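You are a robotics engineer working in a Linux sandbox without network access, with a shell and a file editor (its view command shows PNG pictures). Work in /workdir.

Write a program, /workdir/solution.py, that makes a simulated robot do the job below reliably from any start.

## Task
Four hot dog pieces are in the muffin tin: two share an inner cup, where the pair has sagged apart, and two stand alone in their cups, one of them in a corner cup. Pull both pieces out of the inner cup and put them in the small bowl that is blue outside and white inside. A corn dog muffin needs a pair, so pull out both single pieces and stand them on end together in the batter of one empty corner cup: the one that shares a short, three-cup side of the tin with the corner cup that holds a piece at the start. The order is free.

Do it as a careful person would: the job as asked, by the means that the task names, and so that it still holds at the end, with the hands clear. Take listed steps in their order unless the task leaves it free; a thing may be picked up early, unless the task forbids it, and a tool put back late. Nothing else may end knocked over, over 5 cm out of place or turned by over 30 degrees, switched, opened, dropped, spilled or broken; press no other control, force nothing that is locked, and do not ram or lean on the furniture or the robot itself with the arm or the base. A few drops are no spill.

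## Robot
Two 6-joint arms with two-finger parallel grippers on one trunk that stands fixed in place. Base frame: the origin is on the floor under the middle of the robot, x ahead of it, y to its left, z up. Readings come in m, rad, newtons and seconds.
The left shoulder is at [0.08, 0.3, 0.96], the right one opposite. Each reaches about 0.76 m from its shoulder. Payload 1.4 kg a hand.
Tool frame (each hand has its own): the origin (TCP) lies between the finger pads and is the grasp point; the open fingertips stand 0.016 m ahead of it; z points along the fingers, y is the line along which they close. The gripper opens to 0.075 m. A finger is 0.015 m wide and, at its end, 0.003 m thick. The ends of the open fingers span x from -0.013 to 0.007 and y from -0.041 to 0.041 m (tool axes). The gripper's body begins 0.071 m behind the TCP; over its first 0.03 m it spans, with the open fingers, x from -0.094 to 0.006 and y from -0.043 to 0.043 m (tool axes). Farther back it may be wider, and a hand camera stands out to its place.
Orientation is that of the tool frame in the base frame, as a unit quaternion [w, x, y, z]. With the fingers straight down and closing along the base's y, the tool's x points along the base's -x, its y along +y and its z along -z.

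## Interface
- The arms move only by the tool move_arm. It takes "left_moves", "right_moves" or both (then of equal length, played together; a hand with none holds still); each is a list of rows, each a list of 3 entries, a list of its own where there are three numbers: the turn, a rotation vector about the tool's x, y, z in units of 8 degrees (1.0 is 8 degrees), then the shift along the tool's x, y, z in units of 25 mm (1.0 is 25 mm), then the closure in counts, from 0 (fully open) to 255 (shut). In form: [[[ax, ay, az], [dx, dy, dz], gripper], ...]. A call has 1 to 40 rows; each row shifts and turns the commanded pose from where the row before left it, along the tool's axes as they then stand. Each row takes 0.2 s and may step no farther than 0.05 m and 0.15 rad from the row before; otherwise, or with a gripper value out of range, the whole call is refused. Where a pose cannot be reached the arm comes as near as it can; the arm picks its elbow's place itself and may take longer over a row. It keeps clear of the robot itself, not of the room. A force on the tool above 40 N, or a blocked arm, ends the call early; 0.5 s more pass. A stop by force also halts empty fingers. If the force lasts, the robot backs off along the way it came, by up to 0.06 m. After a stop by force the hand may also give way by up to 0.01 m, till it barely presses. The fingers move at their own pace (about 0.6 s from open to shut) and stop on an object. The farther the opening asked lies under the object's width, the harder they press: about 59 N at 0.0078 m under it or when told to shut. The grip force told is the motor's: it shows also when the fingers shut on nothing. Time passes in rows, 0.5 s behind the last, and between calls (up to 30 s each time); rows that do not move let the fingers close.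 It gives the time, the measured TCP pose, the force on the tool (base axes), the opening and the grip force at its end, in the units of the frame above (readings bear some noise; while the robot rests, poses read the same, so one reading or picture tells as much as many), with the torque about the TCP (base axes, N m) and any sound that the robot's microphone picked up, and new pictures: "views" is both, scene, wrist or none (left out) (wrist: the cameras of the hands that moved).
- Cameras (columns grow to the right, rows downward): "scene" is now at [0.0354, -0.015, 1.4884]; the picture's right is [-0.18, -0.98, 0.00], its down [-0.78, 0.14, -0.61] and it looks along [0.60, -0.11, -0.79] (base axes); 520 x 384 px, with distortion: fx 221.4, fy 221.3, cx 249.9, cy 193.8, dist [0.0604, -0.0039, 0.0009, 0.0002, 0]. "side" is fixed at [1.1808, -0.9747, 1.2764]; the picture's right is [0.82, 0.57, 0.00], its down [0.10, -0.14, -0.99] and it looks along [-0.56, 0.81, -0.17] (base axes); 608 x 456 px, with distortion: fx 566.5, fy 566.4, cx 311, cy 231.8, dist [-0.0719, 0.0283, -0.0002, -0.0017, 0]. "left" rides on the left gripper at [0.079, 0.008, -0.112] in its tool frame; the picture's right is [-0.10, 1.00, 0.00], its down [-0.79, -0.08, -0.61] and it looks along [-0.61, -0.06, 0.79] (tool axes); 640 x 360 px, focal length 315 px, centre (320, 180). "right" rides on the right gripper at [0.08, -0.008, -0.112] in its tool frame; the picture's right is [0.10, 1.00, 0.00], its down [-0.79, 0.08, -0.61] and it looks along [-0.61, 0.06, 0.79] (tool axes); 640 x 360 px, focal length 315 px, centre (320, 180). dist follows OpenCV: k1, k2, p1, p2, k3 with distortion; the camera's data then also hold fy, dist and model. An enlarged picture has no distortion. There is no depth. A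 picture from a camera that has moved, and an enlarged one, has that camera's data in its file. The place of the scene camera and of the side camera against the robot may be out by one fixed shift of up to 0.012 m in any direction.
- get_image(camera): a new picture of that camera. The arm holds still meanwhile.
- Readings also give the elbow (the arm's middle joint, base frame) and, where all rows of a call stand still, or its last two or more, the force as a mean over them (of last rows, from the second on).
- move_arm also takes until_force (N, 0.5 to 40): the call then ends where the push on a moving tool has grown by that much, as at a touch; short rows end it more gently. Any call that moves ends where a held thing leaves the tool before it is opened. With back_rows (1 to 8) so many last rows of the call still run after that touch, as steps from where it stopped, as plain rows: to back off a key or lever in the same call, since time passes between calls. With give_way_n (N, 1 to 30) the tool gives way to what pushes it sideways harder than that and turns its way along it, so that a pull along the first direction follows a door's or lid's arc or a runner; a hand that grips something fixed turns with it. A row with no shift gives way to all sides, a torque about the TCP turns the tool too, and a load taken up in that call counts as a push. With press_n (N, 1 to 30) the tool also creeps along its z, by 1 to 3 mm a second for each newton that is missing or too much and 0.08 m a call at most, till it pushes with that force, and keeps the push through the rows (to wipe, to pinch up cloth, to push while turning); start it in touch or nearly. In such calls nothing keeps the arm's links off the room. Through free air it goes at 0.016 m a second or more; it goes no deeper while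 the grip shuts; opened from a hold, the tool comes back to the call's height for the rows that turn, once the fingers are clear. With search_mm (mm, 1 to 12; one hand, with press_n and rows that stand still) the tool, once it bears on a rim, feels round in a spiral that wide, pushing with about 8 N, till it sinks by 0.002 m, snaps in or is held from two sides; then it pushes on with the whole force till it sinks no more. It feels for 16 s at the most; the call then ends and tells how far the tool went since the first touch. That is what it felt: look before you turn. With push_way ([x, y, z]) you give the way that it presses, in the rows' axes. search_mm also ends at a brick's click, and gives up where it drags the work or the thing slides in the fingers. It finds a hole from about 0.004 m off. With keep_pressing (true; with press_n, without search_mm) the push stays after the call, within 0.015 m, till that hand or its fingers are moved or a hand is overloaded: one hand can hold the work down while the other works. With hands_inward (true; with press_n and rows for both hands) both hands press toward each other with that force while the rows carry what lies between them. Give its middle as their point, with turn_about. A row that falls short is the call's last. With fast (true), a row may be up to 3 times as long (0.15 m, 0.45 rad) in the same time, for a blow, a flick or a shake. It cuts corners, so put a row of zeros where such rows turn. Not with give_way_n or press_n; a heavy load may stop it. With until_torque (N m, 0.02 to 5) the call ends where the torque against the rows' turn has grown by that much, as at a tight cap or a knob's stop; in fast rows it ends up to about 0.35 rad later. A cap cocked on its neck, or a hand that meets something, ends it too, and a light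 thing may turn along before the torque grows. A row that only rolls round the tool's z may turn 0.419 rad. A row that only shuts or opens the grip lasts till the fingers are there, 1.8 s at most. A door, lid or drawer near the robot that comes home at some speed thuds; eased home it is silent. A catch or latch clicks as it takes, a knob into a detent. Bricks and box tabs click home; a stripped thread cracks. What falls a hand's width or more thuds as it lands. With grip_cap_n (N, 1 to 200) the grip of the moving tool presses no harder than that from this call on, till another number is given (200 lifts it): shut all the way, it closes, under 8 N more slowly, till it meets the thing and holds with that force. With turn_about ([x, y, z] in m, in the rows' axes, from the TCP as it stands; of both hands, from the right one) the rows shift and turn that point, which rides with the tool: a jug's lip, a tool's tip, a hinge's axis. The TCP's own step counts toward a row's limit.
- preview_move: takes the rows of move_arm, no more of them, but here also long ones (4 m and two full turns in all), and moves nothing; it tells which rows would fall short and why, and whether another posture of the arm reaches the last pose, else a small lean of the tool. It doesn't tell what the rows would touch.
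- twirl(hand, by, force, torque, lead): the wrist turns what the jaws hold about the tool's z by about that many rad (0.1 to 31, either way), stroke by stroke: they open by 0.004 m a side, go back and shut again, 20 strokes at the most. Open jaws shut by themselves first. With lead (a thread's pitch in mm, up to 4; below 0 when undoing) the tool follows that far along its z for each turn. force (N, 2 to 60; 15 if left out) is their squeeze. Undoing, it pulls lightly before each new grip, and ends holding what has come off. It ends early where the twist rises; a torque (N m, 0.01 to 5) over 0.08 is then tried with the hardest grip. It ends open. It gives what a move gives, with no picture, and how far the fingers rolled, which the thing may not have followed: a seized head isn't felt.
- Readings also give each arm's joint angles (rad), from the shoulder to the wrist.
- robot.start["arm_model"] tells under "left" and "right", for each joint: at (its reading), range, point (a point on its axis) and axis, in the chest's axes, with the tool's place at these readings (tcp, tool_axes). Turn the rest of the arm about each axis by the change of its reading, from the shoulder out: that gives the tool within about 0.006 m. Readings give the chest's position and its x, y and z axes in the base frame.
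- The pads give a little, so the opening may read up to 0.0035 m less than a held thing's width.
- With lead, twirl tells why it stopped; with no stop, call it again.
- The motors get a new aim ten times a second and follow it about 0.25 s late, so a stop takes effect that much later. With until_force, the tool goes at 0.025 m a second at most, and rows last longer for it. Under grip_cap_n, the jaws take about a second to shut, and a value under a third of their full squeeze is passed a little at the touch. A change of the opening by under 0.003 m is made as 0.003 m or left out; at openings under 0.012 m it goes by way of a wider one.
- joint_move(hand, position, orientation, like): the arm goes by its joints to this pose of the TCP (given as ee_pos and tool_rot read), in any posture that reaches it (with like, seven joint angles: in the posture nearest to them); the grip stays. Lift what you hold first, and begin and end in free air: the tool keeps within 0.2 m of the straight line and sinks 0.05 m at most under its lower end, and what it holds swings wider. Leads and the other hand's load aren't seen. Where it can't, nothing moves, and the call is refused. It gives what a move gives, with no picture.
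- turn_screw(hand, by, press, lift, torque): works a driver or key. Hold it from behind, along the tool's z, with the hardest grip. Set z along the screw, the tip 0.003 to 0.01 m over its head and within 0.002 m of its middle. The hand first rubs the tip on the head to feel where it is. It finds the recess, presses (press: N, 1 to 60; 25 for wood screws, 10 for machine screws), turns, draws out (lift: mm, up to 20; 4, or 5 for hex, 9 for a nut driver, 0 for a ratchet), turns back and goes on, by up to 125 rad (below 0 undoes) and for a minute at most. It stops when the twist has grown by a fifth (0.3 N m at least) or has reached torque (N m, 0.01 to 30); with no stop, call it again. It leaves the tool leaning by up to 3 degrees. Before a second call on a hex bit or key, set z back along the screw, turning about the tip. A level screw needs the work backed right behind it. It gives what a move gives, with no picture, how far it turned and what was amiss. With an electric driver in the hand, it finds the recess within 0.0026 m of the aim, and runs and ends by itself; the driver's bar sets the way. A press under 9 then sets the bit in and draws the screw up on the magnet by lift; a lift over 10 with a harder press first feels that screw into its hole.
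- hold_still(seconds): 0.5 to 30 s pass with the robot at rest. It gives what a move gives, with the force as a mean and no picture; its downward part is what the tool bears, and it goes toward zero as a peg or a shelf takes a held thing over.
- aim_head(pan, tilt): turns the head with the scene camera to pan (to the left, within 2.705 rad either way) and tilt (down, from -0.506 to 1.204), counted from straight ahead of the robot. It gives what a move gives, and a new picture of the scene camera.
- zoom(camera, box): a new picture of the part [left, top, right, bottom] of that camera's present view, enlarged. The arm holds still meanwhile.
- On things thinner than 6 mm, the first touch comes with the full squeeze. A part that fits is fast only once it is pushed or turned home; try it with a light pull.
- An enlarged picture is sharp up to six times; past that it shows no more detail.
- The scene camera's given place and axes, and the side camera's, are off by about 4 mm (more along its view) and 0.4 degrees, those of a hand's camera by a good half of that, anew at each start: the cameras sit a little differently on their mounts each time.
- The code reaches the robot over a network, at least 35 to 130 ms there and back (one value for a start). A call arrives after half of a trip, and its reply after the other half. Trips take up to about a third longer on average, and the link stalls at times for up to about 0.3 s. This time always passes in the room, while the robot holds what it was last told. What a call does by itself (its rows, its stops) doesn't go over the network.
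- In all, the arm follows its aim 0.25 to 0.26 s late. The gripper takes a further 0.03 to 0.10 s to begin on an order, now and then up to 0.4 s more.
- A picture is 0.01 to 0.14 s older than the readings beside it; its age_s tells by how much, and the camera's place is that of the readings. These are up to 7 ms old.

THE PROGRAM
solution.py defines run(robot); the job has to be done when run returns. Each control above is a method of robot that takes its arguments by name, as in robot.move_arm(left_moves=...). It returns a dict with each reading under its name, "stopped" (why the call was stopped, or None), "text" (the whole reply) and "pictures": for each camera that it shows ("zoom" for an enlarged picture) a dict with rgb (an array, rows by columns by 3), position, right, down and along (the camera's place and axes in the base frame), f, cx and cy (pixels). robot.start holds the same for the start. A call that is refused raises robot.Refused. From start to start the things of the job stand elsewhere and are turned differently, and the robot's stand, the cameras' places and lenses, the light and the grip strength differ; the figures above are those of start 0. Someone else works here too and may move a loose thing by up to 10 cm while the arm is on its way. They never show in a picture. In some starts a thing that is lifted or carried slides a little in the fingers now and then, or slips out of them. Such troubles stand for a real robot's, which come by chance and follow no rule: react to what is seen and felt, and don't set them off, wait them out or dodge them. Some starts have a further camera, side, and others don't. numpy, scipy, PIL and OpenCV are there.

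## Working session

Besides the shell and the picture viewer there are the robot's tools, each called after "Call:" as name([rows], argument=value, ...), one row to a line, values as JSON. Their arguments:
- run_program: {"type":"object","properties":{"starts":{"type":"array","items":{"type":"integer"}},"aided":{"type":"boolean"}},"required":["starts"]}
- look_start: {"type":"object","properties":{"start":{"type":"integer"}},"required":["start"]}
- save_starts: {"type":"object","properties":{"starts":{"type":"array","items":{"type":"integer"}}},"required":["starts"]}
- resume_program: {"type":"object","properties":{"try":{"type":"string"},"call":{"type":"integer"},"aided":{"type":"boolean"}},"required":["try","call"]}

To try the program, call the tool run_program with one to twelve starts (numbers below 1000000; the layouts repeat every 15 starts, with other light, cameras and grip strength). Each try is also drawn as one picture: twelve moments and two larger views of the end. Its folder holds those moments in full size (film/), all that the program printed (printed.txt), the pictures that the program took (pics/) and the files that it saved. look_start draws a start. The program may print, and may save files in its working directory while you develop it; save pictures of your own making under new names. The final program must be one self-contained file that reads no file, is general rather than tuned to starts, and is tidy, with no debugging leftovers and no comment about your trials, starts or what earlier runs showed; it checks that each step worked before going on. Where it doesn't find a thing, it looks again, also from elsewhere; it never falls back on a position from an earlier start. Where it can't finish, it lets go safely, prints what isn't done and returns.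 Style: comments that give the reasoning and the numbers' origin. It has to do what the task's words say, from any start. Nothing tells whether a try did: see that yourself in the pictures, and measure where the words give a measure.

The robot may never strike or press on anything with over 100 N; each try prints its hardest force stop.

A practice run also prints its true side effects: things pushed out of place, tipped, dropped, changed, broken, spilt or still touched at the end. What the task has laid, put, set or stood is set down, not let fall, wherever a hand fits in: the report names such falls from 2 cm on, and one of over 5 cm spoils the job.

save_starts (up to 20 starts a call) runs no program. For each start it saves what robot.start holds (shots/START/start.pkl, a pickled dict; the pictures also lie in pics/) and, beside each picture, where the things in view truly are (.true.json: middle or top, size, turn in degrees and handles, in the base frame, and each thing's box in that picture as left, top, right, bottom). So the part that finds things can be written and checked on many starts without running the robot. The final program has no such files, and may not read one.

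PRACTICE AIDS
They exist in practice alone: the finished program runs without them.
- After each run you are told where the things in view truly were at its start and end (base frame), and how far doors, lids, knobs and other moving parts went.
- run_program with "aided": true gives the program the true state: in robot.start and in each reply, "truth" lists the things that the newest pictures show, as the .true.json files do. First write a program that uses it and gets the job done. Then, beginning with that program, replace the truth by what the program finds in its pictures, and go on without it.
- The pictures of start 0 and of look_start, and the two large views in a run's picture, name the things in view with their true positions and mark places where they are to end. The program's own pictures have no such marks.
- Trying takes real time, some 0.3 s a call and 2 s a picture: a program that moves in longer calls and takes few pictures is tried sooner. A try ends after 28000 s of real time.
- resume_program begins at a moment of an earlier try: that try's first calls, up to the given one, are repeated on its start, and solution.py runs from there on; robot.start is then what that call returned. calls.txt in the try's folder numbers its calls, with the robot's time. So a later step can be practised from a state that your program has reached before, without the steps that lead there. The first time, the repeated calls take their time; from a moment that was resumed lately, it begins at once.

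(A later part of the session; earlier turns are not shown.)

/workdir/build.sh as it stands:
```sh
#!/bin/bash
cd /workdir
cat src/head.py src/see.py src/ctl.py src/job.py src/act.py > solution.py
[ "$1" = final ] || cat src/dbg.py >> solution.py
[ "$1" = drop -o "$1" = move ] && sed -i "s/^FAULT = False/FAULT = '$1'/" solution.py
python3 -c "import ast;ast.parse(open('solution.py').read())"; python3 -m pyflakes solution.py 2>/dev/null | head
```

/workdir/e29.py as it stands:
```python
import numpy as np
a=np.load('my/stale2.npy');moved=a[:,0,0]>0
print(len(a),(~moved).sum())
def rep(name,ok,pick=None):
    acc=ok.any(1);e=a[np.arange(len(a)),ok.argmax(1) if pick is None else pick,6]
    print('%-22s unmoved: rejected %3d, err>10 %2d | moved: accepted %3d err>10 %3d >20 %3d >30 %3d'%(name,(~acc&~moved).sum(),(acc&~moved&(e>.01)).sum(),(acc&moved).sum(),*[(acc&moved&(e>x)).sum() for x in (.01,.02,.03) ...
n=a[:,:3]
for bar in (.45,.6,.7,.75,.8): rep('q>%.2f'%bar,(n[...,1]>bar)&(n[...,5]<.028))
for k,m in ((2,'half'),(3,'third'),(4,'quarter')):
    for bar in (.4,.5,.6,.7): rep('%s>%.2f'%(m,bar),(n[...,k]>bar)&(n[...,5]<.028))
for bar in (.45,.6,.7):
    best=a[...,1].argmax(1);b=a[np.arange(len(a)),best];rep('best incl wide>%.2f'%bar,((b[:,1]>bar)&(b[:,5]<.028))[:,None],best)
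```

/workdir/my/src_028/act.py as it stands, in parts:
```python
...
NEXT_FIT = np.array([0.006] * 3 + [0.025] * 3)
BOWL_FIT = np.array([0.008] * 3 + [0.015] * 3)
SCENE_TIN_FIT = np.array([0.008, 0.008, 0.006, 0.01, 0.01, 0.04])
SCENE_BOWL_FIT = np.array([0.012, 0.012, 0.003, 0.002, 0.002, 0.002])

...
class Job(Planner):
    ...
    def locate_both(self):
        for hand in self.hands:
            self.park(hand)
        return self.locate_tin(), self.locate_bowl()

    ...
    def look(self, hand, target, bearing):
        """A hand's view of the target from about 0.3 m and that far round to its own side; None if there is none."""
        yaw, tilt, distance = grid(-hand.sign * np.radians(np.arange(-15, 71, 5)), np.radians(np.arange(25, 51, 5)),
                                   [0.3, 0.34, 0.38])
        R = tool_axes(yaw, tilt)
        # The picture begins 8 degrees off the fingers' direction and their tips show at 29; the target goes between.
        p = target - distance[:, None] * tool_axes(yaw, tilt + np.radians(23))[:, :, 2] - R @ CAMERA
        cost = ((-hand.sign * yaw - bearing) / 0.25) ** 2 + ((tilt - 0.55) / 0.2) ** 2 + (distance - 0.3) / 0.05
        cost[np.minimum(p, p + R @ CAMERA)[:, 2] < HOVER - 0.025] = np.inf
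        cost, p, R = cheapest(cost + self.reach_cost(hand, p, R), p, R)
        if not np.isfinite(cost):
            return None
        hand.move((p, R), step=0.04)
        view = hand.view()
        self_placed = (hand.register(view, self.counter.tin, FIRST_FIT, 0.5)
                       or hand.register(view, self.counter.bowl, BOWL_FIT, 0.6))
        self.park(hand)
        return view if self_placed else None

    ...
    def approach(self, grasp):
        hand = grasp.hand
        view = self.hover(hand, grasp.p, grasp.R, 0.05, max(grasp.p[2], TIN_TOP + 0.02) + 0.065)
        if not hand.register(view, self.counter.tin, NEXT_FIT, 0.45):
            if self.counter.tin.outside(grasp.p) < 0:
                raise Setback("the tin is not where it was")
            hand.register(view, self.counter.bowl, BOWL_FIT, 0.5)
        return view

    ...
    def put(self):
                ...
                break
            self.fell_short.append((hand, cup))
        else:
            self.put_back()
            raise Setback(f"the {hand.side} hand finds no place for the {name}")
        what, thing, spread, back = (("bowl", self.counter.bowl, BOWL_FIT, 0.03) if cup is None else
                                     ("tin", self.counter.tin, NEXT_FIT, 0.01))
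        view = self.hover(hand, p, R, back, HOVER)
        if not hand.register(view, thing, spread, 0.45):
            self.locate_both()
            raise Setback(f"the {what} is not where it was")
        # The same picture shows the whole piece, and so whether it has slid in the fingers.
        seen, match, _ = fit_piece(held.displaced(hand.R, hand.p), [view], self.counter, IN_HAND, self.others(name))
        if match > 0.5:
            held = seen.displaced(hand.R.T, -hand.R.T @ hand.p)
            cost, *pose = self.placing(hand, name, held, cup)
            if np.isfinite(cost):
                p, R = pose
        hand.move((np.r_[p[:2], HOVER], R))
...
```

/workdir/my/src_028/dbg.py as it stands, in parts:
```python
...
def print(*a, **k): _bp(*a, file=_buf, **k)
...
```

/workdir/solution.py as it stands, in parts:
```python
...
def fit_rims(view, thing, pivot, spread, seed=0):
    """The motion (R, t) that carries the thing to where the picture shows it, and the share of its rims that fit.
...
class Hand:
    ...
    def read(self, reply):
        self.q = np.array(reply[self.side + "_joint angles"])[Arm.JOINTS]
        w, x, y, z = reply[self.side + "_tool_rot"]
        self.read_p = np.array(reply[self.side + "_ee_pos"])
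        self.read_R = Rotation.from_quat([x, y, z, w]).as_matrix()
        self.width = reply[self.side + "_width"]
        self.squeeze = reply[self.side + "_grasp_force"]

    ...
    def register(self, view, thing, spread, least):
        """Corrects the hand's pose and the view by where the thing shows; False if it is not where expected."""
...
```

```bash
cd /workdir && cat >> e29.py <<'E'
print()
for bar in (.55,.6,.65,.7):
    for m in (.03,.05,.08,.12):
        least=np.maximum(bar,a[:,3,1]-m)[:,None];rep('bar %.2f margin %.2f'%(bar,m),(n[...,1]>least)&(n[...,5]<.028))
u=a[~moved];print('unmoved narrow q',np.percentile(u[:,:3,1].max(1),[0,1,5,25,50]).round(2),'wide-narrow',np.percentile(u[:,3,1]-u[:,:3,1].max(1),[50,90,99,100]).round(2))
m=a[moved];print('wide finds the moved bowl',(m[:,3,6]<.012).mean().round(2))
E
python3 e29.py | tail -19
```

```text
bar 0.55 margin 0.03   unmoved: rejected   4, err>10  1 | moved: accepted  64 err>10  13 >20   7 >30   3
bar 0.55 margin 0.05   unmoved: rejected   1, err>10  1 | moved: accepted  70 err>10  15 >20   8 >30   4
bar 0.55 margin 0.08   unmoved: rejected   1, err>10  1 | moved: accepted  74 err>10  17 >20   9 >30   5
bar 0.55 margin 0.12   unmoved: rejected   0, err>10  1 | moved: accepted  79 err>10  20 >20  11 >30   6
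bar 0.60 margin 0.03   unmoved: rejected   4, err>10  1 | moved: accepted  62 err>10  11 >20   5 >30   2
bar 0.60 margin 0.05   unmoved: rejected   1, err>10  1 | moved: accepted  68 err>10  13 >20   6 >30   3
bar 0.60 margin 0.08   unmoved: rejected   1, err>10  1 | moved: accepted  72 err>10  15 >20   7 >30   4
bar 0.60 margin 0.12   unmoved: rejected   0, err>10  1 | moved: accepted  76 err>10  17 >20   8 >30   4
bar 0.65 margin 0.03   unmoved: rejected   4, err>10  1 | moved: accepted  60 err>10   9 >20   3 >30   1
bar 0.65 margin 0.05   unmoved: rejected   1, err>10  1 | moved: accepted  66 err>10  11 >20   4 >30   2
bar 0.65 margin 0.08   unmoved: rejected   1, err>10  1 | moved: accepted  70 err>10  13 >20   5 >30   3
bar 0.65 margin 0.12   unmoved: rejected   0, err>10  1 | moved: accepted  74 err>10  15 >20   6 >30   3
bar 0.70 margin 0.03   unmoved: rejected   4, err>10  1 | moved: accepted  60 err>10   9 >20   3 >30   1
bar 0.70 margin 0.05   unmoved: rejected   1, err>10  1 | moved: accepted  65 err>10  11 >20   4 >30   2
bar 0.70 margin 0.08   unmoved: rejected   1, err>10  1 | moved: accepted  69 err>10  13 >20   5 >30   3
bar 0.70 margin 0.12   unmoved: rejected   0, err>10  1 | moved: accepted  72 err>10  14 >20   6 >30   3
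unmoved narrow q [0.7  0.75 0.83 0.89 0.92] wide-narrow [0.   0.01 0.05 0.08]
wide finds the moved bowl 0.62
```

```bash
cd /workdir && python3 - <<'E'
def rep(path, pairs):
    s=open(path).read()
    for a,b in pairs:
        assert s.count(a)==1,(a,s.count(a))
        s=s.replace(a,b)
    open(path,'w').write(s)
rep('src/act.py',[
('''BOWL_FIT = np.array([0.008] * 3 + [0.015] * 3)
''','''BOWL_FIT = np.array([0.008] * 3 + [0.015] * 3)
MOVED_BOWL_FIT = np.array([0.04, 0.04, 0.008] + [0.015] * 3)    # someone may shift it by up to 10 cm
'''),
("hand.register(view, self.counter.bowl, BOWL_FIT, 0.5)","hand.register(view, self.counter.bowl, BOWL_FIT, 0.6)"),
('''        if not hand.register(view, thing, spread, 0.45):
            self.locate_both()
''','''        # Only the far half of the bowl's rim shows from here, and one that has been moved can still match most of it.
        # So the fit has to be about as good as the best that a wide search finds.
        least = max(0.6, fit_rims(view, thing, hand.p, MOVED_BOWL_FIT)[1] - 0.05) if cup is None else 0.45
        if not hand.register(view, thing, spread, least):
            self.locate_both()
'''),
])
E
./build.sh final; awk 'length>120' solution.py; ./build.sh move; grep -n "^FAULT" solution.py
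```

```text
1608:FAULT = 'move'
```

Call:
run_program(starts=[140,141,142,143,144,145,146,147,148,149,150,151], aided=true)

```text
start 140: the program ran to its end; ended at 462 s after 279 calls; force stops 0; side effects: none; picture: runs/029_start140/film.png
truly, at the start (base frame, m): hot dog piece middle [0.634, 0.102, 0.943], turned 8.0 degrees; cereal bowl middle [0.594, -0.211, 0.944], turned -52.0 degrees; hot dog piece middle [0.624, 0.066, 0.942], turned 174.0 degrees; hot dog piece middle [0.553, 0.192, 0.941], turned 0.0 degrees; near row first muffin cup top [0.544, 0.006, 0.912], turned 0.0 degrees; hot dog piece middle [0.637, 0.194, 0.945], turned -14.0 degrees; muffin tin middle [0.67, 0.093, 0.925], turned 0.0 degrees
truly, at the end (base frame, m): hot dog piece middle [0.595, -0.228, 0.947], turned -3.0 degrees; cereal bowl middle [0.594, -0.211, 0.944], turned -52.0 degrees; hot dog piece middle [0.595, -0.204, 0.942], turned 159.0 degrees; hot dog piece middle [0.543, 0.013, 0.941], turned 0.0 degrees; near row first muffin cup top [0.544, 0.006, 0.912], turned 0.0 degrees; hot dog piece middle [0.54, 0.001, 0.946], turned -9.0 degrees
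Setback: the bowl is not where it was
Setback: the tin is not where it was
END calls 279 t 461.9 cpu 82 C[-127 -80 941] t7 D[-130 -92 946] t6

start 141: the program ran to its end; ended at 492 s after 285 calls; force stops 0; side effects: none; picture: runs/029_start141/film.png
truly, at the start (base frame, m): hot dog piece middle [0.589, 0.109, 0.943], turned 8.0 degrees; cereal bowl middle [0.655, -0.218, 0.944], turned 15.0 degrees; hot dog piece middle [0.579, 0.073, 0.942], turned 174.0 degrees; hot dog piece middle [0.508, 0.199, 0.941], turned 0.0 degrees; near row first muffin cup top [0.499, 0.013, 0.912], turned 0.0 degrees; hot dog piece middle [0.592, 0.201, 0.945], turned -14.0 degrees; muffin tin middle [0.625, 0.1, 0.925], turned 0.0 degrees
truly, at the end (base frame, m): hot dog piece middle [0.661, -0.233, 0.947], turned 12.0 degrees; cereal bowl middle [0.655, -0.218, 0.944], turned 15.0 degrees; hot dog piece middle [0.662, -0.204, 0.942], turned 172.0 degrees; hot dog piece middle [0.497, 0.016, 0.941], turned -3.0 degrees; near row first muffin cup top [0.499, 0.013, 0.912], turned 0.0 degrees; hot dog piece middle [0.495, 0.002, 0.945], turned -4.0 degrees
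Setback: the tin is not where it was
Setback: the bowl is not where it was
Setback: the tin is not where it was
END calls 285 t 492.4 cpu 87 C[-128 -84 941] t12 D[-130 -98 945] t4

start 142: the program ran to its end; ended at 504 s after 287 calls; force stops 0; side effects: none; picture: runs/029_start142/film.png
truly, at the start (base frame, m): hot dog piece middle [0.684, 0.198, 0.943], turned 8.0 degrees; cereal bowl middle [0.676, -0.149, 0.944], turned -35.0 degrees; hot dog piece middle [0.674, 0.162, 0.942], turned 174.0 degrees; hot dog piece middle [0.603, 0.288, 0.941], turned 0.0 degrees; near row first muffin cup top [0.594, 0.102, 0.912], turned 0.0 degrees; hot dog piece middle [0.687, 0.29, 0.945], turned -14.0 degrees; muffin tin middle [0.72, 0.189, 0.925], turned 0.0 degrees
truly, at the end (base frame, m): hot dog piece middle [0.674, -0.163, 0.947], turned -17.0 degrees; cereal bowl middle [0.676, -0.149, 0.944], turned -35.0 degrees; hot dog piece middle [0.677, -0.133, 0.942], turned -165.0 degrees; hot dog piece middle [0.593, 0.105, 0.94], turned -5.0 degrees; near row first muffin cup top [0.594, 0.102, 0.912], turned 0.0 degrees; hot dog piece middle [0.59, 0.092, 0.945], turned -13.0 degrees
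Setback: the tin is not where it was
Setback: the tin is not where it was
END calls 287 t 503.6 cpu 109 C[-127 -84 940] t8 D[-130 -97 945] t6

start 143: the program ran to its end; ended at 552 s after 345 calls; force stops 0; side effects: none; picture: runs/029_start143/film.png
truly, at the start (base frame, m): hot dog piece middle [0.634, 0.09, 0.943], turned 8.0 degrees; cereal bowl middle [0.591, -0.232, 0.944], turned 3.0 degrees; hot dog piece middle [0.624, 0.054, 0.942], turned 174.0 degrees; hot dog piece middle [0.553, 0.18, 0.941], turned 0.0 degrees; near row first muffin cup top [0.544, -0.006, 0.912], turned 0.0 degrees; hot dog piece middle [0.637, 0.182, 0.945], turned -14.0 degrees; muffin tin middle [0.67, 0.081, 0.925], turned 0.0 degrees
truly, at the end (base frame, m): hot dog piece middle [0.6, -0.242, 0.947], turned 37.0 degrees; cereal bowl middle [0.591, -0.232, 0.944], turned 3.0 degrees; hot dog piece middle [0.586, -0.217, 0.942], turned -132.0 degrees; hot dog piece middle [0.547, -0.006, 0.941], turned -3.0 degrees; near row first muffin cup top [0.544, -0.006, 0.912], turned 0.0 degrees; hot dog piece middle [0.546, -0.019, 0.946], turned -9.0 degrees
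Setback: the tin is not where it was
Setback: the bowl is not where it was
Setback: the fingers get no gentle hold
Setback: the tin is not where it was
END calls 345 t 552.3 cpu 90 C[-123 -87 941] t11 D[-124 -100 946] t5

start 144: the program ran to its end; ended at 481 s after 290 calls; force stops 0; side effects: none; picture: runs/029_start144/film.png
truly, at the start (base frame, m): hot dog piece middle [0.634, 0.052, 0.943], turned 8.0 degrees; cereal bowl middle [0.568, -0.251, 0.944], turned -22.0 degrees; hot dog piece middle [0.624, 0.016, 0.942], turned 174.0 degrees; hot dog piece middle [0.553, 0.142, 0.941], turned 0.0 degrees; near row first muffin cup top [0.544, -0.044, 0.912], turned 0.0 degrees; hot dog piece middle [0.637, 0.144, 0.945], turned -14.0 degrees; muffin tin middle [0.67, 0.043, 0.925], turned 0.0 degrees
truly, at the end (base frame, m): hot dog piece middle [0.572, -0.255, 0.923], turned 18.0 degrees; cereal bowl middle [0.568, -0.251, 0.944], turned -22.0 degrees; hot dog piece middle [0.552, -0.251, 0.923], turned -166.0 degrees; hot dog piece middle [0.541, -0.037, 0.941], turned -11.0 degrees; near row first muffin cup top [0.544, -0.044, 0.912], turned 0.0 degrees; hot dog piece middle [0.539, -0.049, 0.945], turned -13.0 degrees
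Setback: the bowl is not where it was
Setback: the tin is not where it was
END calls 290 t 481.4 cpu 82 C[-129 -81 941] t7 D[-131 -93 945] t3

start 145: the program ran to its end; ended at 430 s after 258 calls; force stops 0; side effects: none; picture: runs/029_start145/film.png
truly, at the start (base frame, m): hot dog piece middle [0.634, -0.047, 0.943], turned 8.0 degrees; cereal bowl middle [0.536, -0.358, 0.944], turned -176.0 degrees; hot dog piece middle [0.624, -0.083, 0.942], turned 174.0 degrees; hot dog piece middle [0.553, 0.043, 0.941], turned 0.0 degrees; near row first muffin cup top [0.544, -0.143, 0.912], turned 0.0 degrees; hot dog piece middle [0.637, 0.045, 0.945], turned -14.0 degrees; muffin tin middle [0.67, -0.056, 0.925], turned 0.0 degrees
truly, at the end (base frame, m): hot dog piece middle [0.544, -0.361, 0.922], turned -58.0 degrees; cereal bowl middle [0.536, -0.358, 0.944], turned -176.0 degrees; hot dog piece middle [0.517, -0.337, 0.929], turned 76.0 degrees; hot dog piece middle [0.544, -0.14, 0.941], turned 3.0 degrees; near row first muffin cup top [0.544, -0.143, 0.912], turned 0.0 degrees; hot dog piece middle [0.548, -0.154, 0.945], turned 1.0 degrees
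Setback: the tin is not where it was
Setback: the bowl is not where it was
Setback: the tin is not where it was
END calls 258 t 430.1 cpu 81 C[-126 -84 941] t13 D[-122 -98 945] t2

start 146: the program ran to its end; ended at 498 s after 283 calls; force stops 0; side effects: none; picture: runs/029_start146/film.png
truly, at the start (base frame, m): hot dog piece middle [0.634, 0.157, 0.943], turned 8.0 degrees; cereal bowl middle [0.599, -0.207, 0.944], turned -166.0 degrees; hot dog piece middle [0.624, 0.121, 0.942], turned 174.0 degrees; hot dog piece middle [0.553, 0.247, 0.941], turned 0.0 degrees; near row first muffin cup top [0.544, 0.061, 0.912], turned 0.0 degrees; hot dog piece middle [0.637, 0.249, 0.945], turned -14.0 degrees; muffin tin middle [0.67, 0.148, 0.925], turned 0.0 degrees
truly, at the end (base frame, m): hot dog piece middle [0.607, -0.214, 0.923], turned -31.0 degrees; cereal bowl middle [0.599, -0.207, 0.944], turned -165.0 degrees; hot dog piece middle [0.58, -0.194, 0.927], turned 71.0 degrees; hot dog piece middle [0.542, 0.061, 0.942], turned 3.0 degrees; near row first muffin cup top [0.544, 0.061, 0.912], turned 0.0 degrees; hot dog piece middle [0.543, 0.049, 0.945], turned 2.0 degrees
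Setback: the tin is not where it was
Setback: the tin is not where it was
END calls 283 t 497.8 cpu 95 C[-128 -87 942] t6 D[-127 -99 945] t3

start 147: the program ran to its end; ended at 397 s after 234 calls; force stops 0; side effects: none; picture: runs/029_start147/film.png
truly, at the start (base frame, m): hot dog piece middle [0.634, -0.088, 0.943], turned 8.0 degrees; cereal bowl middle [0.627, -0.399, 0.944], turned 121.0 degrees; hot dog piece middle [0.624, -0.124, 0.942], turned 174.0 degrees; hot dog piece middle [0.553, 0.002, 0.941], turned 0.0 degrees; near row first muffin cup top [0.544, -0.184, 0.912], turned 0.0 degrees; hot dog piece middle [0.637, 0.004, 0.945], turned -14.0 degrees; muffin tin middle [0.67, -0.097, 0.925], turned 0.0 degrees
truly, at the end (base frame, m): hot dog piece middle [0.638, -0.407, 0.923], turned -63.0 degrees; cereal bowl middle [0.627, -0.399, 0.944], turned 121.0 degrees; hot dog piece middle [0.64, -0.383, 0.942], turned 141.0 degrees; hot dog piece middle [0.543, -0.178, 0.941], turned 0.0 degrees; near row first muffin cup top [0.544, -0.184, 0.912], turned 0.0 degrees; hot dog piece middle [0.54, -0.192, 0.945], turned -5.0 degrees
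Setback: the tin is not where it was
Setback: the tin is not where it was
END calls 234 t 396.4 cpu 65 C[-127 -82 941] t9 D[-130 -96 945] t12

start 148: the program ran to its end; ended at 499 s after 300 calls; force stops 0; side effects: none; picture: runs/029_start148/film.png
truly, at the start (base frame, m): hot dog piece middle [0.637, 0.159, 0.943], turned 8.0 degrees; cereal bowl middle [0.538, -0.195, 0.944], turned 176.0 degrees; hot dog piece middle [0.627, 0.123, 0.942], turned 174.0 degrees; hot dog piece middle [0.556, 0.249, 0.941], turned 0.0 degrees; near row first muffin cup top [0.547, 0.063, 0.912], turned 0.0 degrees; hot dog piece middle [0.64, 0.251, 0.945], turned -14.0 degrees; muffin tin middle [0.673, 0.15, 0.925], turned 0.0 degrees
truly, at the end (base frame, m): hot dog piece middle [0.543, -0.19, 0.923], turned 47.0 degrees; cereal bowl middle [0.538, -0.195, 0.944], turned 176.0 degrees; hot dog piece middle [0.527, -0.211, 0.923], turned 67.0 degrees; hot dog piece middle [0.539, 0.068, 0.94], turned -3.0 degrees; near row first muffin cup top [0.547, 0.063, 0.912], turned 0.0 degrees; hot dog piece middle [0.536, 0.054, 0.944], turned -5.0 degrees
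Setback: the tin is not where it was
Setback: the tin is not where it was
END calls 300 t 499.3 cpu 89 C[-134 -82 940] t5 D[-137 -96 944] t4

start 149: the program ran to its end; ended at 520 s after 312 calls; force stops 0; side effects: none; picture: runs/029_start149/film.png
truly, at the start (base frame, m): hot dog piece middle [0.586, 0.109, 0.943], turned 8.0 degrees; cereal bowl middle [0.616, -0.196, 0.944], turned -3.0 degrees; hot dog piece middle [0.576, 0.073, 0.942], turned 174.0 degrees; hot dog piece middle [0.505, 0.199, 0.941], turned 0.0 degrees; near row first muffin cup top [0.496, 0.013, 0.912], turned 0.0 degrees; hot dog piece middle [0.589, 0.201, 0.945], turned -14.0 degrees; muffin tin middle [0.622, 0.1, 0.925], turned 0.0 degrees
truly, at the end (base frame, m): hot dog piece middle [0.614, -0.211, 0.947], turned -27.0 degrees; cereal bowl middle [0.616, -0.196, 0.944], turned -3.0 degrees; hot dog piece middle [0.619, -0.181, 0.942], turned 148.0 degrees; hot dog piece middle [0.49, 0.015, 0.94], turned -5.0 degrees; near row first muffin cup top [0.496, 0.013, 0.912], turned 0.0 degrees; hot dog piece middle [0.492, 0.002, 0.944], turned -3.0 degrees
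Setback: the tin is not where it was
Setback: the bowl is not where it was
Setback: the tin is not where it was
END calls 312 t 519.5 cpu 103 C[-132 -85 940] t8 D[-130 -98 944] t1

start 150: the program ran to its end; ended at 524 s after 300 calls; force stops 0; side effects: none; picture: runs/029_start150/film.png
truly, at the start (base frame, m): hot dog piece middle [0.699, 0.159, 0.943], turned 8.0 degrees; cereal bowl middle [0.604, -0.172, 0.944], turned -117.0 degrees; hot dog piece middle [0.689, 0.123, 0.942], turned 174.0 degrees; hot dog piece middle [0.618, 0.249, 0.941], turned 0.0 degrees; near row first muffin cup top [0.609, 0.063, 0.912], turned 0.0 degrees; hot dog piece middle [0.702, 0.251, 0.945], turned -14.0 degrees; muffin tin middle [0.735, 0.15, 0.925], turned 0.0 degrees
truly, at the end (base frame, m): hot dog piece middle [0.59, -0.184, 0.927], turned 116.0 degrees; cereal bowl middle [0.604, -0.172, 0.944], turned -117.0 degrees; hot dog piece middle [0.621, -0.169, 0.942], turned 138.0 degrees; hot dog piece middle [0.603, 0.066, 0.94], turned -11.0 degrees; near row first muffin cup top [0.609, 0.063, 0.912], turned 0.0 degrees; hot dog piece middle [0.6, 0.054, 0.946], turned -14.0 degrees
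Setback: the bowl is not where it was
Setback: the tin is not where it was
END calls 300 t 524.2 cpu 92 C[-132 -84 940] t4 D[-135 -96 946] t4

start 151: the program ran to its end; ended at 482 s after 282 calls; force stops 0; side effects: none; picture: runs/029_start151/film.png
truly, at the start (base frame, m): hot dog piece middle [0.562, 0.159, 0.943], turned 8.0 degrees; cereal bowl middle [0.518, -0.202, 0.944], turned -136.0 degrees; hot dog piece middle [0.552, 0.123, 0.942], turned 174.0 degrees; hot dog piece middle [0.481, 0.249, 0.941], turned 0.0 degrees; near row first muffin cup top [0.472, 0.063, 0.912], turned 0.0 degrees; hot dog piece middle [0.565, 0.251, 0.945], turned -14.0 degrees; muffin tin middle [0.598, 0.15, 0.925], turned 0.0 degrees
truly, at the end (base frame, m): hot dog piece middle [0.526, -0.184, 0.947], turned 12.0 degrees; cereal bowl middle [0.518, -0.202, 0.944], turned -136.0 degrees; hot dog piece middle [0.525, -0.218, 0.942], turned -154.0 degrees; hot dog piece middle [0.467, 0.066, 0.942], turned 3.0 degrees; near row first muffin cup top [0.472, 0.063, 0.912], turned 0.0 degrees; hot dog piece middle [0.466, 0.054, 0.945], turned 1.0 degrees; muffin tin middle [0.598, 0.15, 0.925], turned 0.0 degrees
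Setback: the tin is not where it was
Setback: the bowl is not where it was
END calls 282 t 482.3 cpu 95 C[-131 -84 942] t5 D[-132 -96 945] t4
```

```bash
cd /workdir && for d in runs/029_*; do echo "== $d"; grep -E "STALE bowl|reg . Bowl" $d/log.txt | cut -c1-110; done; echo; grep -n -B22 -A14 "no gentle" runs/029_start143/log.txt | cut -c1-150
```

```text
== runs/029_start140
   !! STALE bowl [69 -10 -0]
   reg r Bowl False q0.68 d[-17 19 0] r[1.9 1.4 0.2] shift [15 12 -2]
   reg r Bowl True q0.93 d[16 12 3] r[-0.4 -0.6 -0.1] shift [-1 -1 -5]
   reg r Bowl True q0.89 d[-2 -6 4] r[-0.5 -1.7 -0. ] shift [1 2 -6]
== runs/029_start141
   reg r Bowl True q0.90 d[-1 -4 0] r[-0.3  0.4 -0. ] shift [0 -1 -2]
   !! STALE bowl [-7 -85 0]
   reg r Bowl False q0.14 d[4 -8 12] r[-0.3 -0.2 -0. ] shift [-1 -5 -2]
   reg r Bowl True q0.97 d[-2 -2 1] r[-0.8 -0.1 -0. ] shift [1 -3 -3]
== runs/029_start142
   reg r Bowl True q0.93 d[-4 3 -0] r[-0.4  0.7  0. ] shift [2 -4 2]
   !! STALE bowl [-1 25 0]
   reg r Bowl True q0.96 d[-1 -21 -0] r[-0.6  0.7 -0.1] shift [-2 19 2]
== runs/029_start143
   reg r Bowl True q0.90 d[-3 5 4] r[1.9 0.8 0. ] shift [-0 2 3]
   !! STALE bowl [-40 92 0]
   reg r Bowl False q0.23 d[-15 3 33] r[ 0.9 -1.4 -0.1] shift [-2 8 7]
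   reg r Bowl True q0.92 d[1 7 1] r[0.2 0.6 0.1] shift [-3 1 6]
== runs/029_start144
   reg r Bowl True q0.98 d[-3 -1 0] r[-0.5  0.4 -0. ] shift [10 7 1]
   !! STALE bowl [-1 25 0]
   reg r Bowl False q0.28 d[-0 -5 -4] r[-0.2 -0.  -0. ] shift [-4 -7 0]
   reg r Bowl True q0.88 d[-8 -11 4] r[-0.8 -1.4 -0. ] shift [4 3 -4]
== runs/029_start145
   reg r Bowl True q0.92 d[-1 -1 -0] r[-0.5 -0.1 -0. ] shift [7 -7 -2]
   !! STALE bowl [-3 -45 0]
   reg r Bowl False q0.27 d[9 -12 1] r[ 0.   0.3 -0.1] shift [6 -7 -3]
   reg r Bowl True q0.91 d[-1 1 -1] r[-0.  -0.2 -0. ] shift [7 -8 -2]
== runs/029_start146
   !! STALE bowl [-25 -4 0]
   reg r Bowl True q0.86 d[22 -5 5] r[-1.   0.4 -0.1] shift [-20 -6 -18]
   reg r Bowl True q0.94 d[-7 -5 -3] r[ 1.4  0.2 -0.1] shift [8 -7 -9]
== runs/029_start147
   reg r Bowl True q0.93 d[-5 4 -1] r[-0.8  0.3  0. ] shift [9 3 7]
   !! STALE bowl [25 1 0]
   reg r Bowl True q0.94 d[-23 9 -3] r[-0.   1.1 -0. ] shift [28 -2 9]
== runs/029_start148
   !! STALE bowl [8 24 0]
   reg r Bowl True q0.76 d[-3 -11 -3] r[-1.   0.2 -0.1] shift [9 18 2]
   reg r Bowl True q0.88 d[-2 1 -1] r[-0.3  0.7  0. ] shift [6 7 0]
== runs/029_start149
   !! STALE bowl [-44 -9 0]
   reg r Bowl False q0.94 d[43 6 5] r[-1.  -0.  -0.1] shift [7 -9 -1]
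   reg r Bowl True q0.90 d[2 -4 2] r[-0.8 -0.8 -0. ] shift [5 -5 -4]
   reg r Bowl True q0.93 d[0 -3 0] r[-0.1  0.4 -0. ] shift [6 -6 -1]
== runs/029_start150
   !! STALE bowl [-98 18 0]
   reg r Bowl False q0.45 d[8 -1 23] r[ 1.   0.9 -0. ] shift [15 1 -8]
   reg r Bowl True q0.88 d[5 -6 -5] r[-1.  -0.3 -0. ] shift [10 6 -3]
   reg r Bowl True q0.94 d[2 -13 -3] r[-1.1 -0.1 -0.1] shift [10 11 -2]
   reg r Bowl True q0.98 d[5 0 -1] r[-0.2  1.   0.2] shift [7 -0 -5]
== runs/029_start151
   !! STALE bowl [4 -85 0]
   reg r Bowl False q0.24 d[-14 -9 -1] r[-0.4  1.1 -0.2] shift [3 -5 -3]
   reg r Bowl True q0.96 d[3 0 -2] r[0.1 0.5 0. ] shift [0 -5 -1]
   reg r Bowl True q0.89 d[1 -1 -2] r[-0.8  1.3 -0. ] shift [1 -4 1]

149-      > B [-93 -304 959] y -128.0 t 17 [0.933, 0.986]
150-      > B [-90 -304 951] y -128.0 t 17 [0.925, 0.977]
151-      > B [-91 -304 944] y -128.0 t 17 [0.918, 0.971]
152-      > B [-88 -304 944] y -128.0 t 17 [0.918, 0.971]
153-   at#193 [-94 -315 969] 52/55 err [2 -1 2] q4 1.37
154-      > B [-83 -298 943] y -132.0 t 1 [0.918, 0.967]
155-    row 520 False margin 2.7 usual 0.45 cups 12.0
156-    row 640 False margin 1.8 usual 0.33 cups 10.4
157-    row 640 False margin 1.0 usual 0.29 cups 10.7
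158- survey 6 #207 t=337 found 2
159-  bowl [594 -230] red 1482 in 2
160-      C mid[-113 99 939] lean 13>175 f87 L55 e5 dt8
161-      D mid[-27 100 942] lean 16>159 f78 L64 e6 dt6
162-PICK #207 left C -> 0 [-121 100 961] -6/48 open 34  ft10
163-    row 640 False margin 0.7 usual 0.22 cups 11.0
164-   reg l Tin True q0.60 d[-1 0 5] r[-0.7  0.2 -0.3] shift [-1 8 -7]
165-   fit close 0.89 moved [0 -0 0] mid[-112 99 940] lean 13>172 f87 L55
166-   at#214 [-121 100 961] -6/48 err [-0 0 -1] q4 1.71
167-   !! call 216 stopped in row 1 (left hand): the held thing left the tool; the comman
168-     jaws #216 8.1 -> 7.7 F 34.4
169-     jaws #219 8.4 -> 7.7 F 30.4
170-     jaws #222 8.7 -> 7.7 F 28.2
171:Setback: the fingers get no gentle hold
172-    row 520 False margin 2.6 usual 0.45 cups 12.0
173-    row 640 False margin 1.3 usual 0.30 cups 11.1
174-    row 640 False margin 1.6 usual 0.34 cups 10.0
175- survey 7 #236 t=382 found 2
176-  bowl [594 -230] red 1485 in 2
177-      C mid[-115 96 939] lean 10>179 f94 L55 e4 dt7
178-      D mid[-31 98 943] lean 13>142 f77 L64 e4 dt3
179-PICK #236 right C -> 0 [-121 93 958] 29/60 open 36  ft10
180-    row 640 False margin 0.7 usual 0.20 cups 7.3
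181-   reg r Tin True q0.60 d[3 -2 1] r[-0.8  0.4 -0.1] shift [-5 10 6]
182-   fit close 0.91 moved [0 1 -0] mid[-115 96 939] lean 10>180 f92 L55
183-   at#246 [-121 93 958] 29/60 err [0 0 2] q4 0.60
184-      > C [-116 97 941] y 30.0 t 0 [0.913, 0.968]
185-     jaws #248 8.1 -> 8.7 F 3.8
```

```bash
cd /workdir && ./build.sh final && grep -c -i -E "FAULT |dev only|truth|pickle" solution.py; awk 'length>120' solution.py; tail -8 solution.py; cp -r src my/src_030; cp solution.py my/solution_030.py
```

```text
0
        return missing or (["the single pieces stand apart"] if self.gap() > TOGETHER else [])


def run(robot):
    job = Job(robot)
    checked = job.do()
    missing = job.undone() or ([] if checked else ["the last look at the result"])
    print("Not done: " + "; ".join(missing) if missing else "Done.")
```

Call:
run_program(starts=[1024,1025,1026,1027,1028,1029,1030,1031,1032,1033,1034,1035])

```text
start 1024: the program ran to its end; ended at 346 s after 192 calls; force stops 0; side effects: none; picture: runs/030_start1024/film.png
truly, at the start (base frame, m): hot dog piece middle [0.583, 0.059, 0.943], turned 8.0 degrees; cereal bowl middle [0.556, -0.256, 0.944], turned 30.0 degrees; hot dog piece middle [0.573, 0.023, 0.942], turned 174.0 degrees; hot dog piece middle [0.502, 0.149, 0.941], turned 0.0 degrees; near row first muffin cup top [0.493, -0.037, 0.912], turned 0.0 degrees; hot dog piece middle [0.586, 0.151, 0.945], turned -14.0 degrees; muffin tin middle [0.619, 0.05, 0.925], turned 0.0 degrees
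truly, at the end (base frame, m): hot dog piece middle [0.563, -0.254, 0.923], turned -28.0 degrees; cereal bowl middle [0.556, -0.256, 0.944], turned 30.0 degrees; hot dog piece middle [0.539, -0.253, 0.923], turned 163.0 degrees; hot dog piece middle [0.492, -0.036, 0.94], turned -7.0 degrees; near row first muffin cup top [0.493, -0.037, 0.912], turned 0.0 degrees; hot dog piece middle [0.49, -0.048, 0.946], turned -8.0 degrees
Done.

start 1025: the program ran to its end; ended at 453 s after 269 calls; force stops 0; side effects: none; picture: runs/030_start1025/film.png
truly, at the start (base frame, m): hot dog piece middle [0.634, 0.102, 0.943], turned 8.0 degrees; cereal bowl middle [0.594, -0.211, 0.944], turned -52.0 degrees; hot dog piece middle [0.624, 0.066, 0.942], turned 174.0 degrees; hot dog piece middle [0.553, 0.192, 0.941], turned 0.0 degrees; near row first muffin cup top [0.544, 0.006, 0.912], turned 0.0 degrees; hot dog piece middle [0.637, 0.194, 0.945], turned -14.0 degrees; muffin tin middle [0.67, 0.093, 0.925], turned 0.0 degrees
truly, at the end (base frame, m): hot dog piece middle [0.605, -0.208, 0.923], turned -7.0 degrees; cereal bowl middle [0.594, -0.211, 0.944], turned -52.0 degrees; hot dog piece middle [0.569, -0.212, 0.927], turned 121.0 degrees; hot dog piece middle [0.544, 0.014, 0.941], turned -1.0 degrees; near row first muffin cup top [0.544, 0.006, 0.912], turned 0.0 degrees; hot dog piece middle [0.543, 0.001, 0.946], turned -2.0 degrees
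Done.

start 1026: the program ran to its end; ended at 448 s after 271 calls; force stops 0; side effects: none; picture: runs/030_start1026/film.png
truly, at the start (base frame, m): hot dog piece middle [0.589, 0.109, 0.943], turned 8.0 degrees; cereal bowl middle [0.655, -0.218, 0.944], turned 15.0 degrees; hot dog piece middle [0.579, 0.073, 0.942], turned 174.0 degrees; hot dog piece middle [0.508, 0.199, 0.941], turned 0.0 degrees; near row first muffin cup top [0.499, 0.013, 0.912], turned 0.0 degrees; hot dog piece middle [0.592, 0.201, 0.945], turned -14.0 degrees; muffin tin middle [0.625, 0.1, 0.925], turned 0.0 degrees
truly, at the end (base frame, m): hot dog piece middle [0.66, -0.213, 0.923], turned -30.0 degrees; cereal bowl middle [0.655, -0.218, 0.944], turned 15.0 degrees; hot dog piece middle [0.642, -0.211, 0.942], turned -132.0 degrees; hot dog piece middle [0.498, 0.014, 0.94], turned -5.0 degrees; near row first muffin cup top [0.499, 0.013, 0.912], turned 0.0 degrees; hot dog piece middle [0.499, 0.001, 0.945], turned -3.0 degrees
Done.

start 1027: the program ran to its end; ended at 487 s after 283 calls; force stops 0; side effects: none; picture: runs/030_start1027/film.png
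truly, at the start (base frame, m): hot dog piece middle [0.684, 0.198, 0.943], turned 8.0 degrees; cereal bowl middle [0.676, -0.149, 0.944], turned -35.0 degrees; hot dog piece middle [0.674, 0.162, 0.942], turned 174.0 degrees; hot dog piece middle [0.603, 0.288, 0.941], turned 0.0 degrees; near row first muffin cup top [0.594, 0.102, 0.912], turned 0.0 degrees; hot dog piece middle [0.687, 0.29, 0.945], turned -14.0 degrees; muffin tin middle [0.72, 0.189, 0.925], turned 0.0 degrees
truly, at the end (base frame, m): hot dog piece middle [0.674, -0.166, 0.947], turned -15.0 degrees; cereal bowl middle [0.676, -0.149, 0.944], turned -35.0 degrees; hot dog piece middle [0.68, -0.133, 0.942], turned 178.0 degrees; hot dog piece middle [0.593, 0.101, 0.94], turned -6.0 degrees; near row first muffin cup top [0.594, 0.102, 0.912], turned 0.0 degrees; hot dog piece middle [0.595, 0.087, 0.945], turned -4.0 degrees
Done.

start 1028: the program ran to its end; ended at 476 s after 290 calls; force stops 0; side effects: none; picture: runs/030_start1028/film.png
truly, at the start (base frame, m): hot dog piece middle [0.634, 0.09, 0.943], turned 8.0 degrees; cereal bowl middle [0.591, -0.232, 0.944], turned 3.0 degrees; hot dog piece middle [0.624, 0.054, 0.942], turned 174.0 degrees; hot dog piece middle [0.553, 0.18, 0.941], turned 0.0 degrees; near row first muffin cup top [0.544, -0.006, 0.912], turned 0.0 degrees; hot dog piece middle [0.637, 0.182, 0.945], turned -14.0 degrees; muffin tin middle [0.67, 0.081, 0.925], turned 0.0 degrees
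truly, at the end (base frame, m): hot dog piece middle [0.599, -0.238, 0.923], turned -76.0 degrees; cereal bowl middle [0.591, -0.232, 0.944], turned 3.0 degrees; hot dog piece middle [0.598, -0.218, 0.942], turned 157.0 degrees; hot dog piece middle [0.54, -0.002, 0.94], turned -2.0 degrees; near row first muffin cup top [0.544, -0.006, 0.912], turned 0.0 degrees; hot dog piece middle [0.54, -0.016, 0.947], turned -10.0 degrees
Done.

start 1029: the program ran to its end; ended at 458 s after 273 calls; force stops 0; side effects: none; picture: runs/030_start1029/film.png
truly, at the start (base frame, m): hot dog piece middle [0.634, 0.052, 0.943], turned 8.0 degrees; cereal bowl middle [0.568, -0.251, 0.944], turned -22.0 degrees; hot dog piece middle [0.624, 0.016, 0.942], turned 174.0 degrees; hot dog piece middle [0.553, 0.142, 0.941], turned 0.0 degrees; near row first muffin cup top [0.544, -0.044, 0.912], turned 0.0 degrees; hot dog piece middle [0.637, 0.144, 0.945], turned -14.0 degrees; muffin tin middle [0.67, 0.043, 0.925], turned 0.0 degrees
truly, at the end (base frame, m): hot dog piece middle [0.566, -0.258, 0.923], turned 83.0 degrees; cereal bowl middle [0.568, -0.251, 0.944], turned -22.0 degrees; hot dog piece middle [0.578, -0.241, 0.923], turned -95.0 degrees; hot dog piece middle [0.547, -0.035, 0.941], turned -12.0 degrees; near row first muffin cup top [0.544, -0.044, 0.912], turned 0.0 degrees; hot dog piece middle [0.544, -0.05, 0.944], turned -12.0 degrees
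Done.

start 1030: the program ran to its end; ended at 375 s after 223 calls; force stops 0; side effects: none; picture: runs/030_start1030/film.png
truly, at the start (base frame, m): hot dog piece middle [0.634, -0.047, 0.943], turned 8.0 degrees; cereal bowl middle [0.536, -0.358, 0.944], turned -176.0 degrees; hot dog piece middle [0.624, -0.083, 0.942], turned 174.0 degrees; hot dog piece middle [0.553, 0.043, 0.941], turned 0.0 degrees; near row first muffin cup top [0.544, -0.143, 0.912], turned 0.0 degrees; hot dog piece middle [0.637, 0.045, 0.945], turned -14.0 degrees; muffin tin middle [0.67, -0.056, 0.925], turned 0.0 degrees
truly, at the end (base frame, m): hot dog piece middle [0.53, -0.342, 0.947], turned 17.0 degrees; cereal bowl middle [0.536, -0.358, 0.944], turned -176.0 degrees; hot dog piece middle [0.539, -0.372, 0.942], turned -157.0 degrees; hot dog piece middle [0.542, -0.141, 0.94], turned 3.0 degrees; near row first muffin cup top [0.544, -0.143, 0.912], turned 0.0 degrees; hot dog piece middle [0.544, -0.152, 0.944], turned 4.0 degrees
Done.

start 1031: the program ran to its end; ended at 467 s after 285 calls; force stops 0; side effects: none; picture: runs/030_start1031/film.png
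truly, at the start (base frame, m): hot dog piece middle [0.634, 0.157, 0.943], turned 8.0 degrees; cereal bowl middle [0.599, -0.207, 0.944], turned -166.0 degrees; hot dog piece middle [0.624, 0.121, 0.942], turned 174.0 degrees; hot dog piece middle [0.553, 0.247, 0.941], turned 0.0 degrees; near row first muffin cup top [0.544, 0.061, 0.912], turned 0.0 degrees; hot dog piece middle [0.637, 0.249, 0.945], turned -14.0 degrees; muffin tin middle [0.67, 0.148, 0.925], turned 0.0 degrees
truly, at the end (base frame, m): hot dog piece middle [0.595, -0.216, 0.947], turned -6.0 degrees; cereal bowl middle [0.599, -0.207, 0.944], turned -166.0 degrees; hot dog piece middle [0.598, -0.19, 0.942], turned -172.0 degrees; hot dog piece middle [0.542, 0.06, 0.94], turned 0.0 degrees; near row first muffin cup top [0.544, 0.061, 0.912], turned 0.0 degrees; hot dog piece middle [0.543, 0.047, 0.945], turned 2.0 degrees
Done.

start 1032: the program ran to its end; ended at 348 s after 208 calls; force stops 0; side effects: none; picture: runs/030_start1032/film.png
truly, at the start (base frame, m): hot dog piece middle [0.634, -0.088, 0.943], turned 8.0 degrees; cereal bowl middle [0.627, -0.399, 0.944], turned 121.0 degrees; hot dog piece middle [0.624, -0.124, 0.942], turned 174.0 degrees; hot dog piece middle [0.553, 0.002, 0.941], turned 0.0 degrees; near row first muffin cup top [0.544, -0.184, 0.912], turned 0.0 degrees; hot dog piece middle [0.637, 0.004, 0.945], turned -14.0 degrees; muffin tin middle [0.67, -0.097, 0.925], turned 0.0 degrees
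truly, at the end (base frame, m): hot dog piece middle [0.624, -0.416, 0.947], turned -39.0 degrees; cereal bowl middle [0.627, -0.399, 0.944], turned 121.0 degrees; hot dog piece middle [0.613, -0.398, 0.923], turned 140.0 degrees; hot dog piece middle [0.541, -0.179, 0.941], turned -1.0 degrees; near row first muffin cup top [0.544, -0.184, 0.912], turned 0.0 degrees; hot dog piece middle [0.543, -0.192, 0.946], turned -2.0 degrees
Done.

start 1033: the program ran to its end; ended at 453 s after 266 calls; force stops 0; side effects: none; picture: runs/030_start1033/film.png
truly, at the start (base frame, m): hot dog piece middle [0.637, 0.159, 0.943], turned 8.0 degrees; cereal bowl middle [0.538, -0.195, 0.944], turned 176.0 degrees; hot dog piece middle [0.627, 0.123, 0.942], turned 174.0 degrees; hot dog piece middle [0.556, 0.249, 0.941], turned 0.0 degrees; near row first muffin cup top [0.547, 0.063, 0.912], turned 0.0 degrees; hot dog piece middle [0.64, 0.251, 0.945], turned -14.0 degrees; muffin tin middle [0.673, 0.15, 0.925], turned 0.0 degrees
truly, at the end (base frame, m): hot dog piece middle [0.543, -0.183, 0.947], turned -16.0 degrees; cereal bowl middle [0.538, -0.195, 0.944], turned 176.0 degrees; hot dog piece middle [0.538, -0.213, 0.942], turned -168.0 degrees; hot dog piece middle [0.547, 0.062, 0.939], turned -3.0 degrees; near row first muffin cup top [0.547, 0.063, 0.912], turned 0.0 degrees; hot dog piece middle [0.551, 0.049, 0.945], turned -2.0 degrees
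Done.

start 1034: the program ran to its end; ended at 400 s after 230 calls; force stops 0; side effects: none; picture: runs/030_start1034/film.png
truly, at the start (base frame, m): hot dog piece middle [0.586, 0.109, 0.943], turned 8.0 degrees; cereal bowl middle [0.616, -0.196, 0.944], turned -3.0 degrees; hot dog piece middle [0.576, 0.073, 0.942], turned 174.0 degrees; hot dog piece middle [0.505, 0.199, 0.941], turned 0.0 degrees; near row first muffin cup top [0.496, 0.013, 0.912], turned 0.0 degrees; hot dog piece middle [0.589, 0.201, 0.945], turned -14.0 degrees; muffin tin middle [0.622, 0.1, 0.925], turned 0.0 degrees
truly, at the end (base frame, m): hot dog piece middle [0.619, -0.211, 0.947], turned 24.0 degrees; cereal bowl middle [0.616, -0.196, 0.944], turned -3.0 degrees; hot dog piece middle [0.617, -0.181, 0.942], turned 177.0 degrees; hot dog piece middle [0.495, 0.018, 0.941], turned -2.0 degrees; near row first muffin cup top [0.496, 0.013, 0.912], turned 0.0 degrees; hot dog piece middle [0.494, 0.005, 0.945], turned -2.0 degrees
Done.

start 1035: the program ran to its end; ended at 465 s after 274 calls; force stops 0; side effects: none; picture: runs/030_start1035/film.png
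truly, at the start (base frame, m): hot dog piece middle [0.699, 0.159, 0.943], turned 8.0 degrees; cereal bowl middle [0.604, -0.172, 0.944], turned -117.0 degrees; hot dog piece middle [0.689, 0.123, 0.942], turned 174.0 degrees; hot dog piece middle [0.618, 0.249, 0.941], turned 0.0 degrees; near row first muffin cup top [0.609, 0.063, 0.912], turned 0.0 degrees; hot dog piece middle [0.702, 0.251, 0.945], turned -14.0 degrees; muffin tin middle [0.735, 0.15, 0.925], turned 0.0 degrees
truly, at the end (base frame, m): hot dog piece middle [0.604, -0.168, 0.923], turned -57.0 degrees; cereal bowl middle [0.604, -0.172, 0.944], turned -117.0 degrees; hot dog piece middle [0.613, -0.188, 0.942], turned -123.0 degrees; hot dog piece middle [0.608, 0.067, 0.94], turned 0.0 degrees; near row first muffin cup top [0.609, 0.063, 0.912], turned 0.0 degrees; hot dog piece middle [0.61, 0.052, 0.944], turned -2.0 degrees
Done.
```

```bash
cd /workdir; python3 endview.py 'runs/030_*'; cmp solution.py my/solution_030.py && echo same
```

```text
same
```

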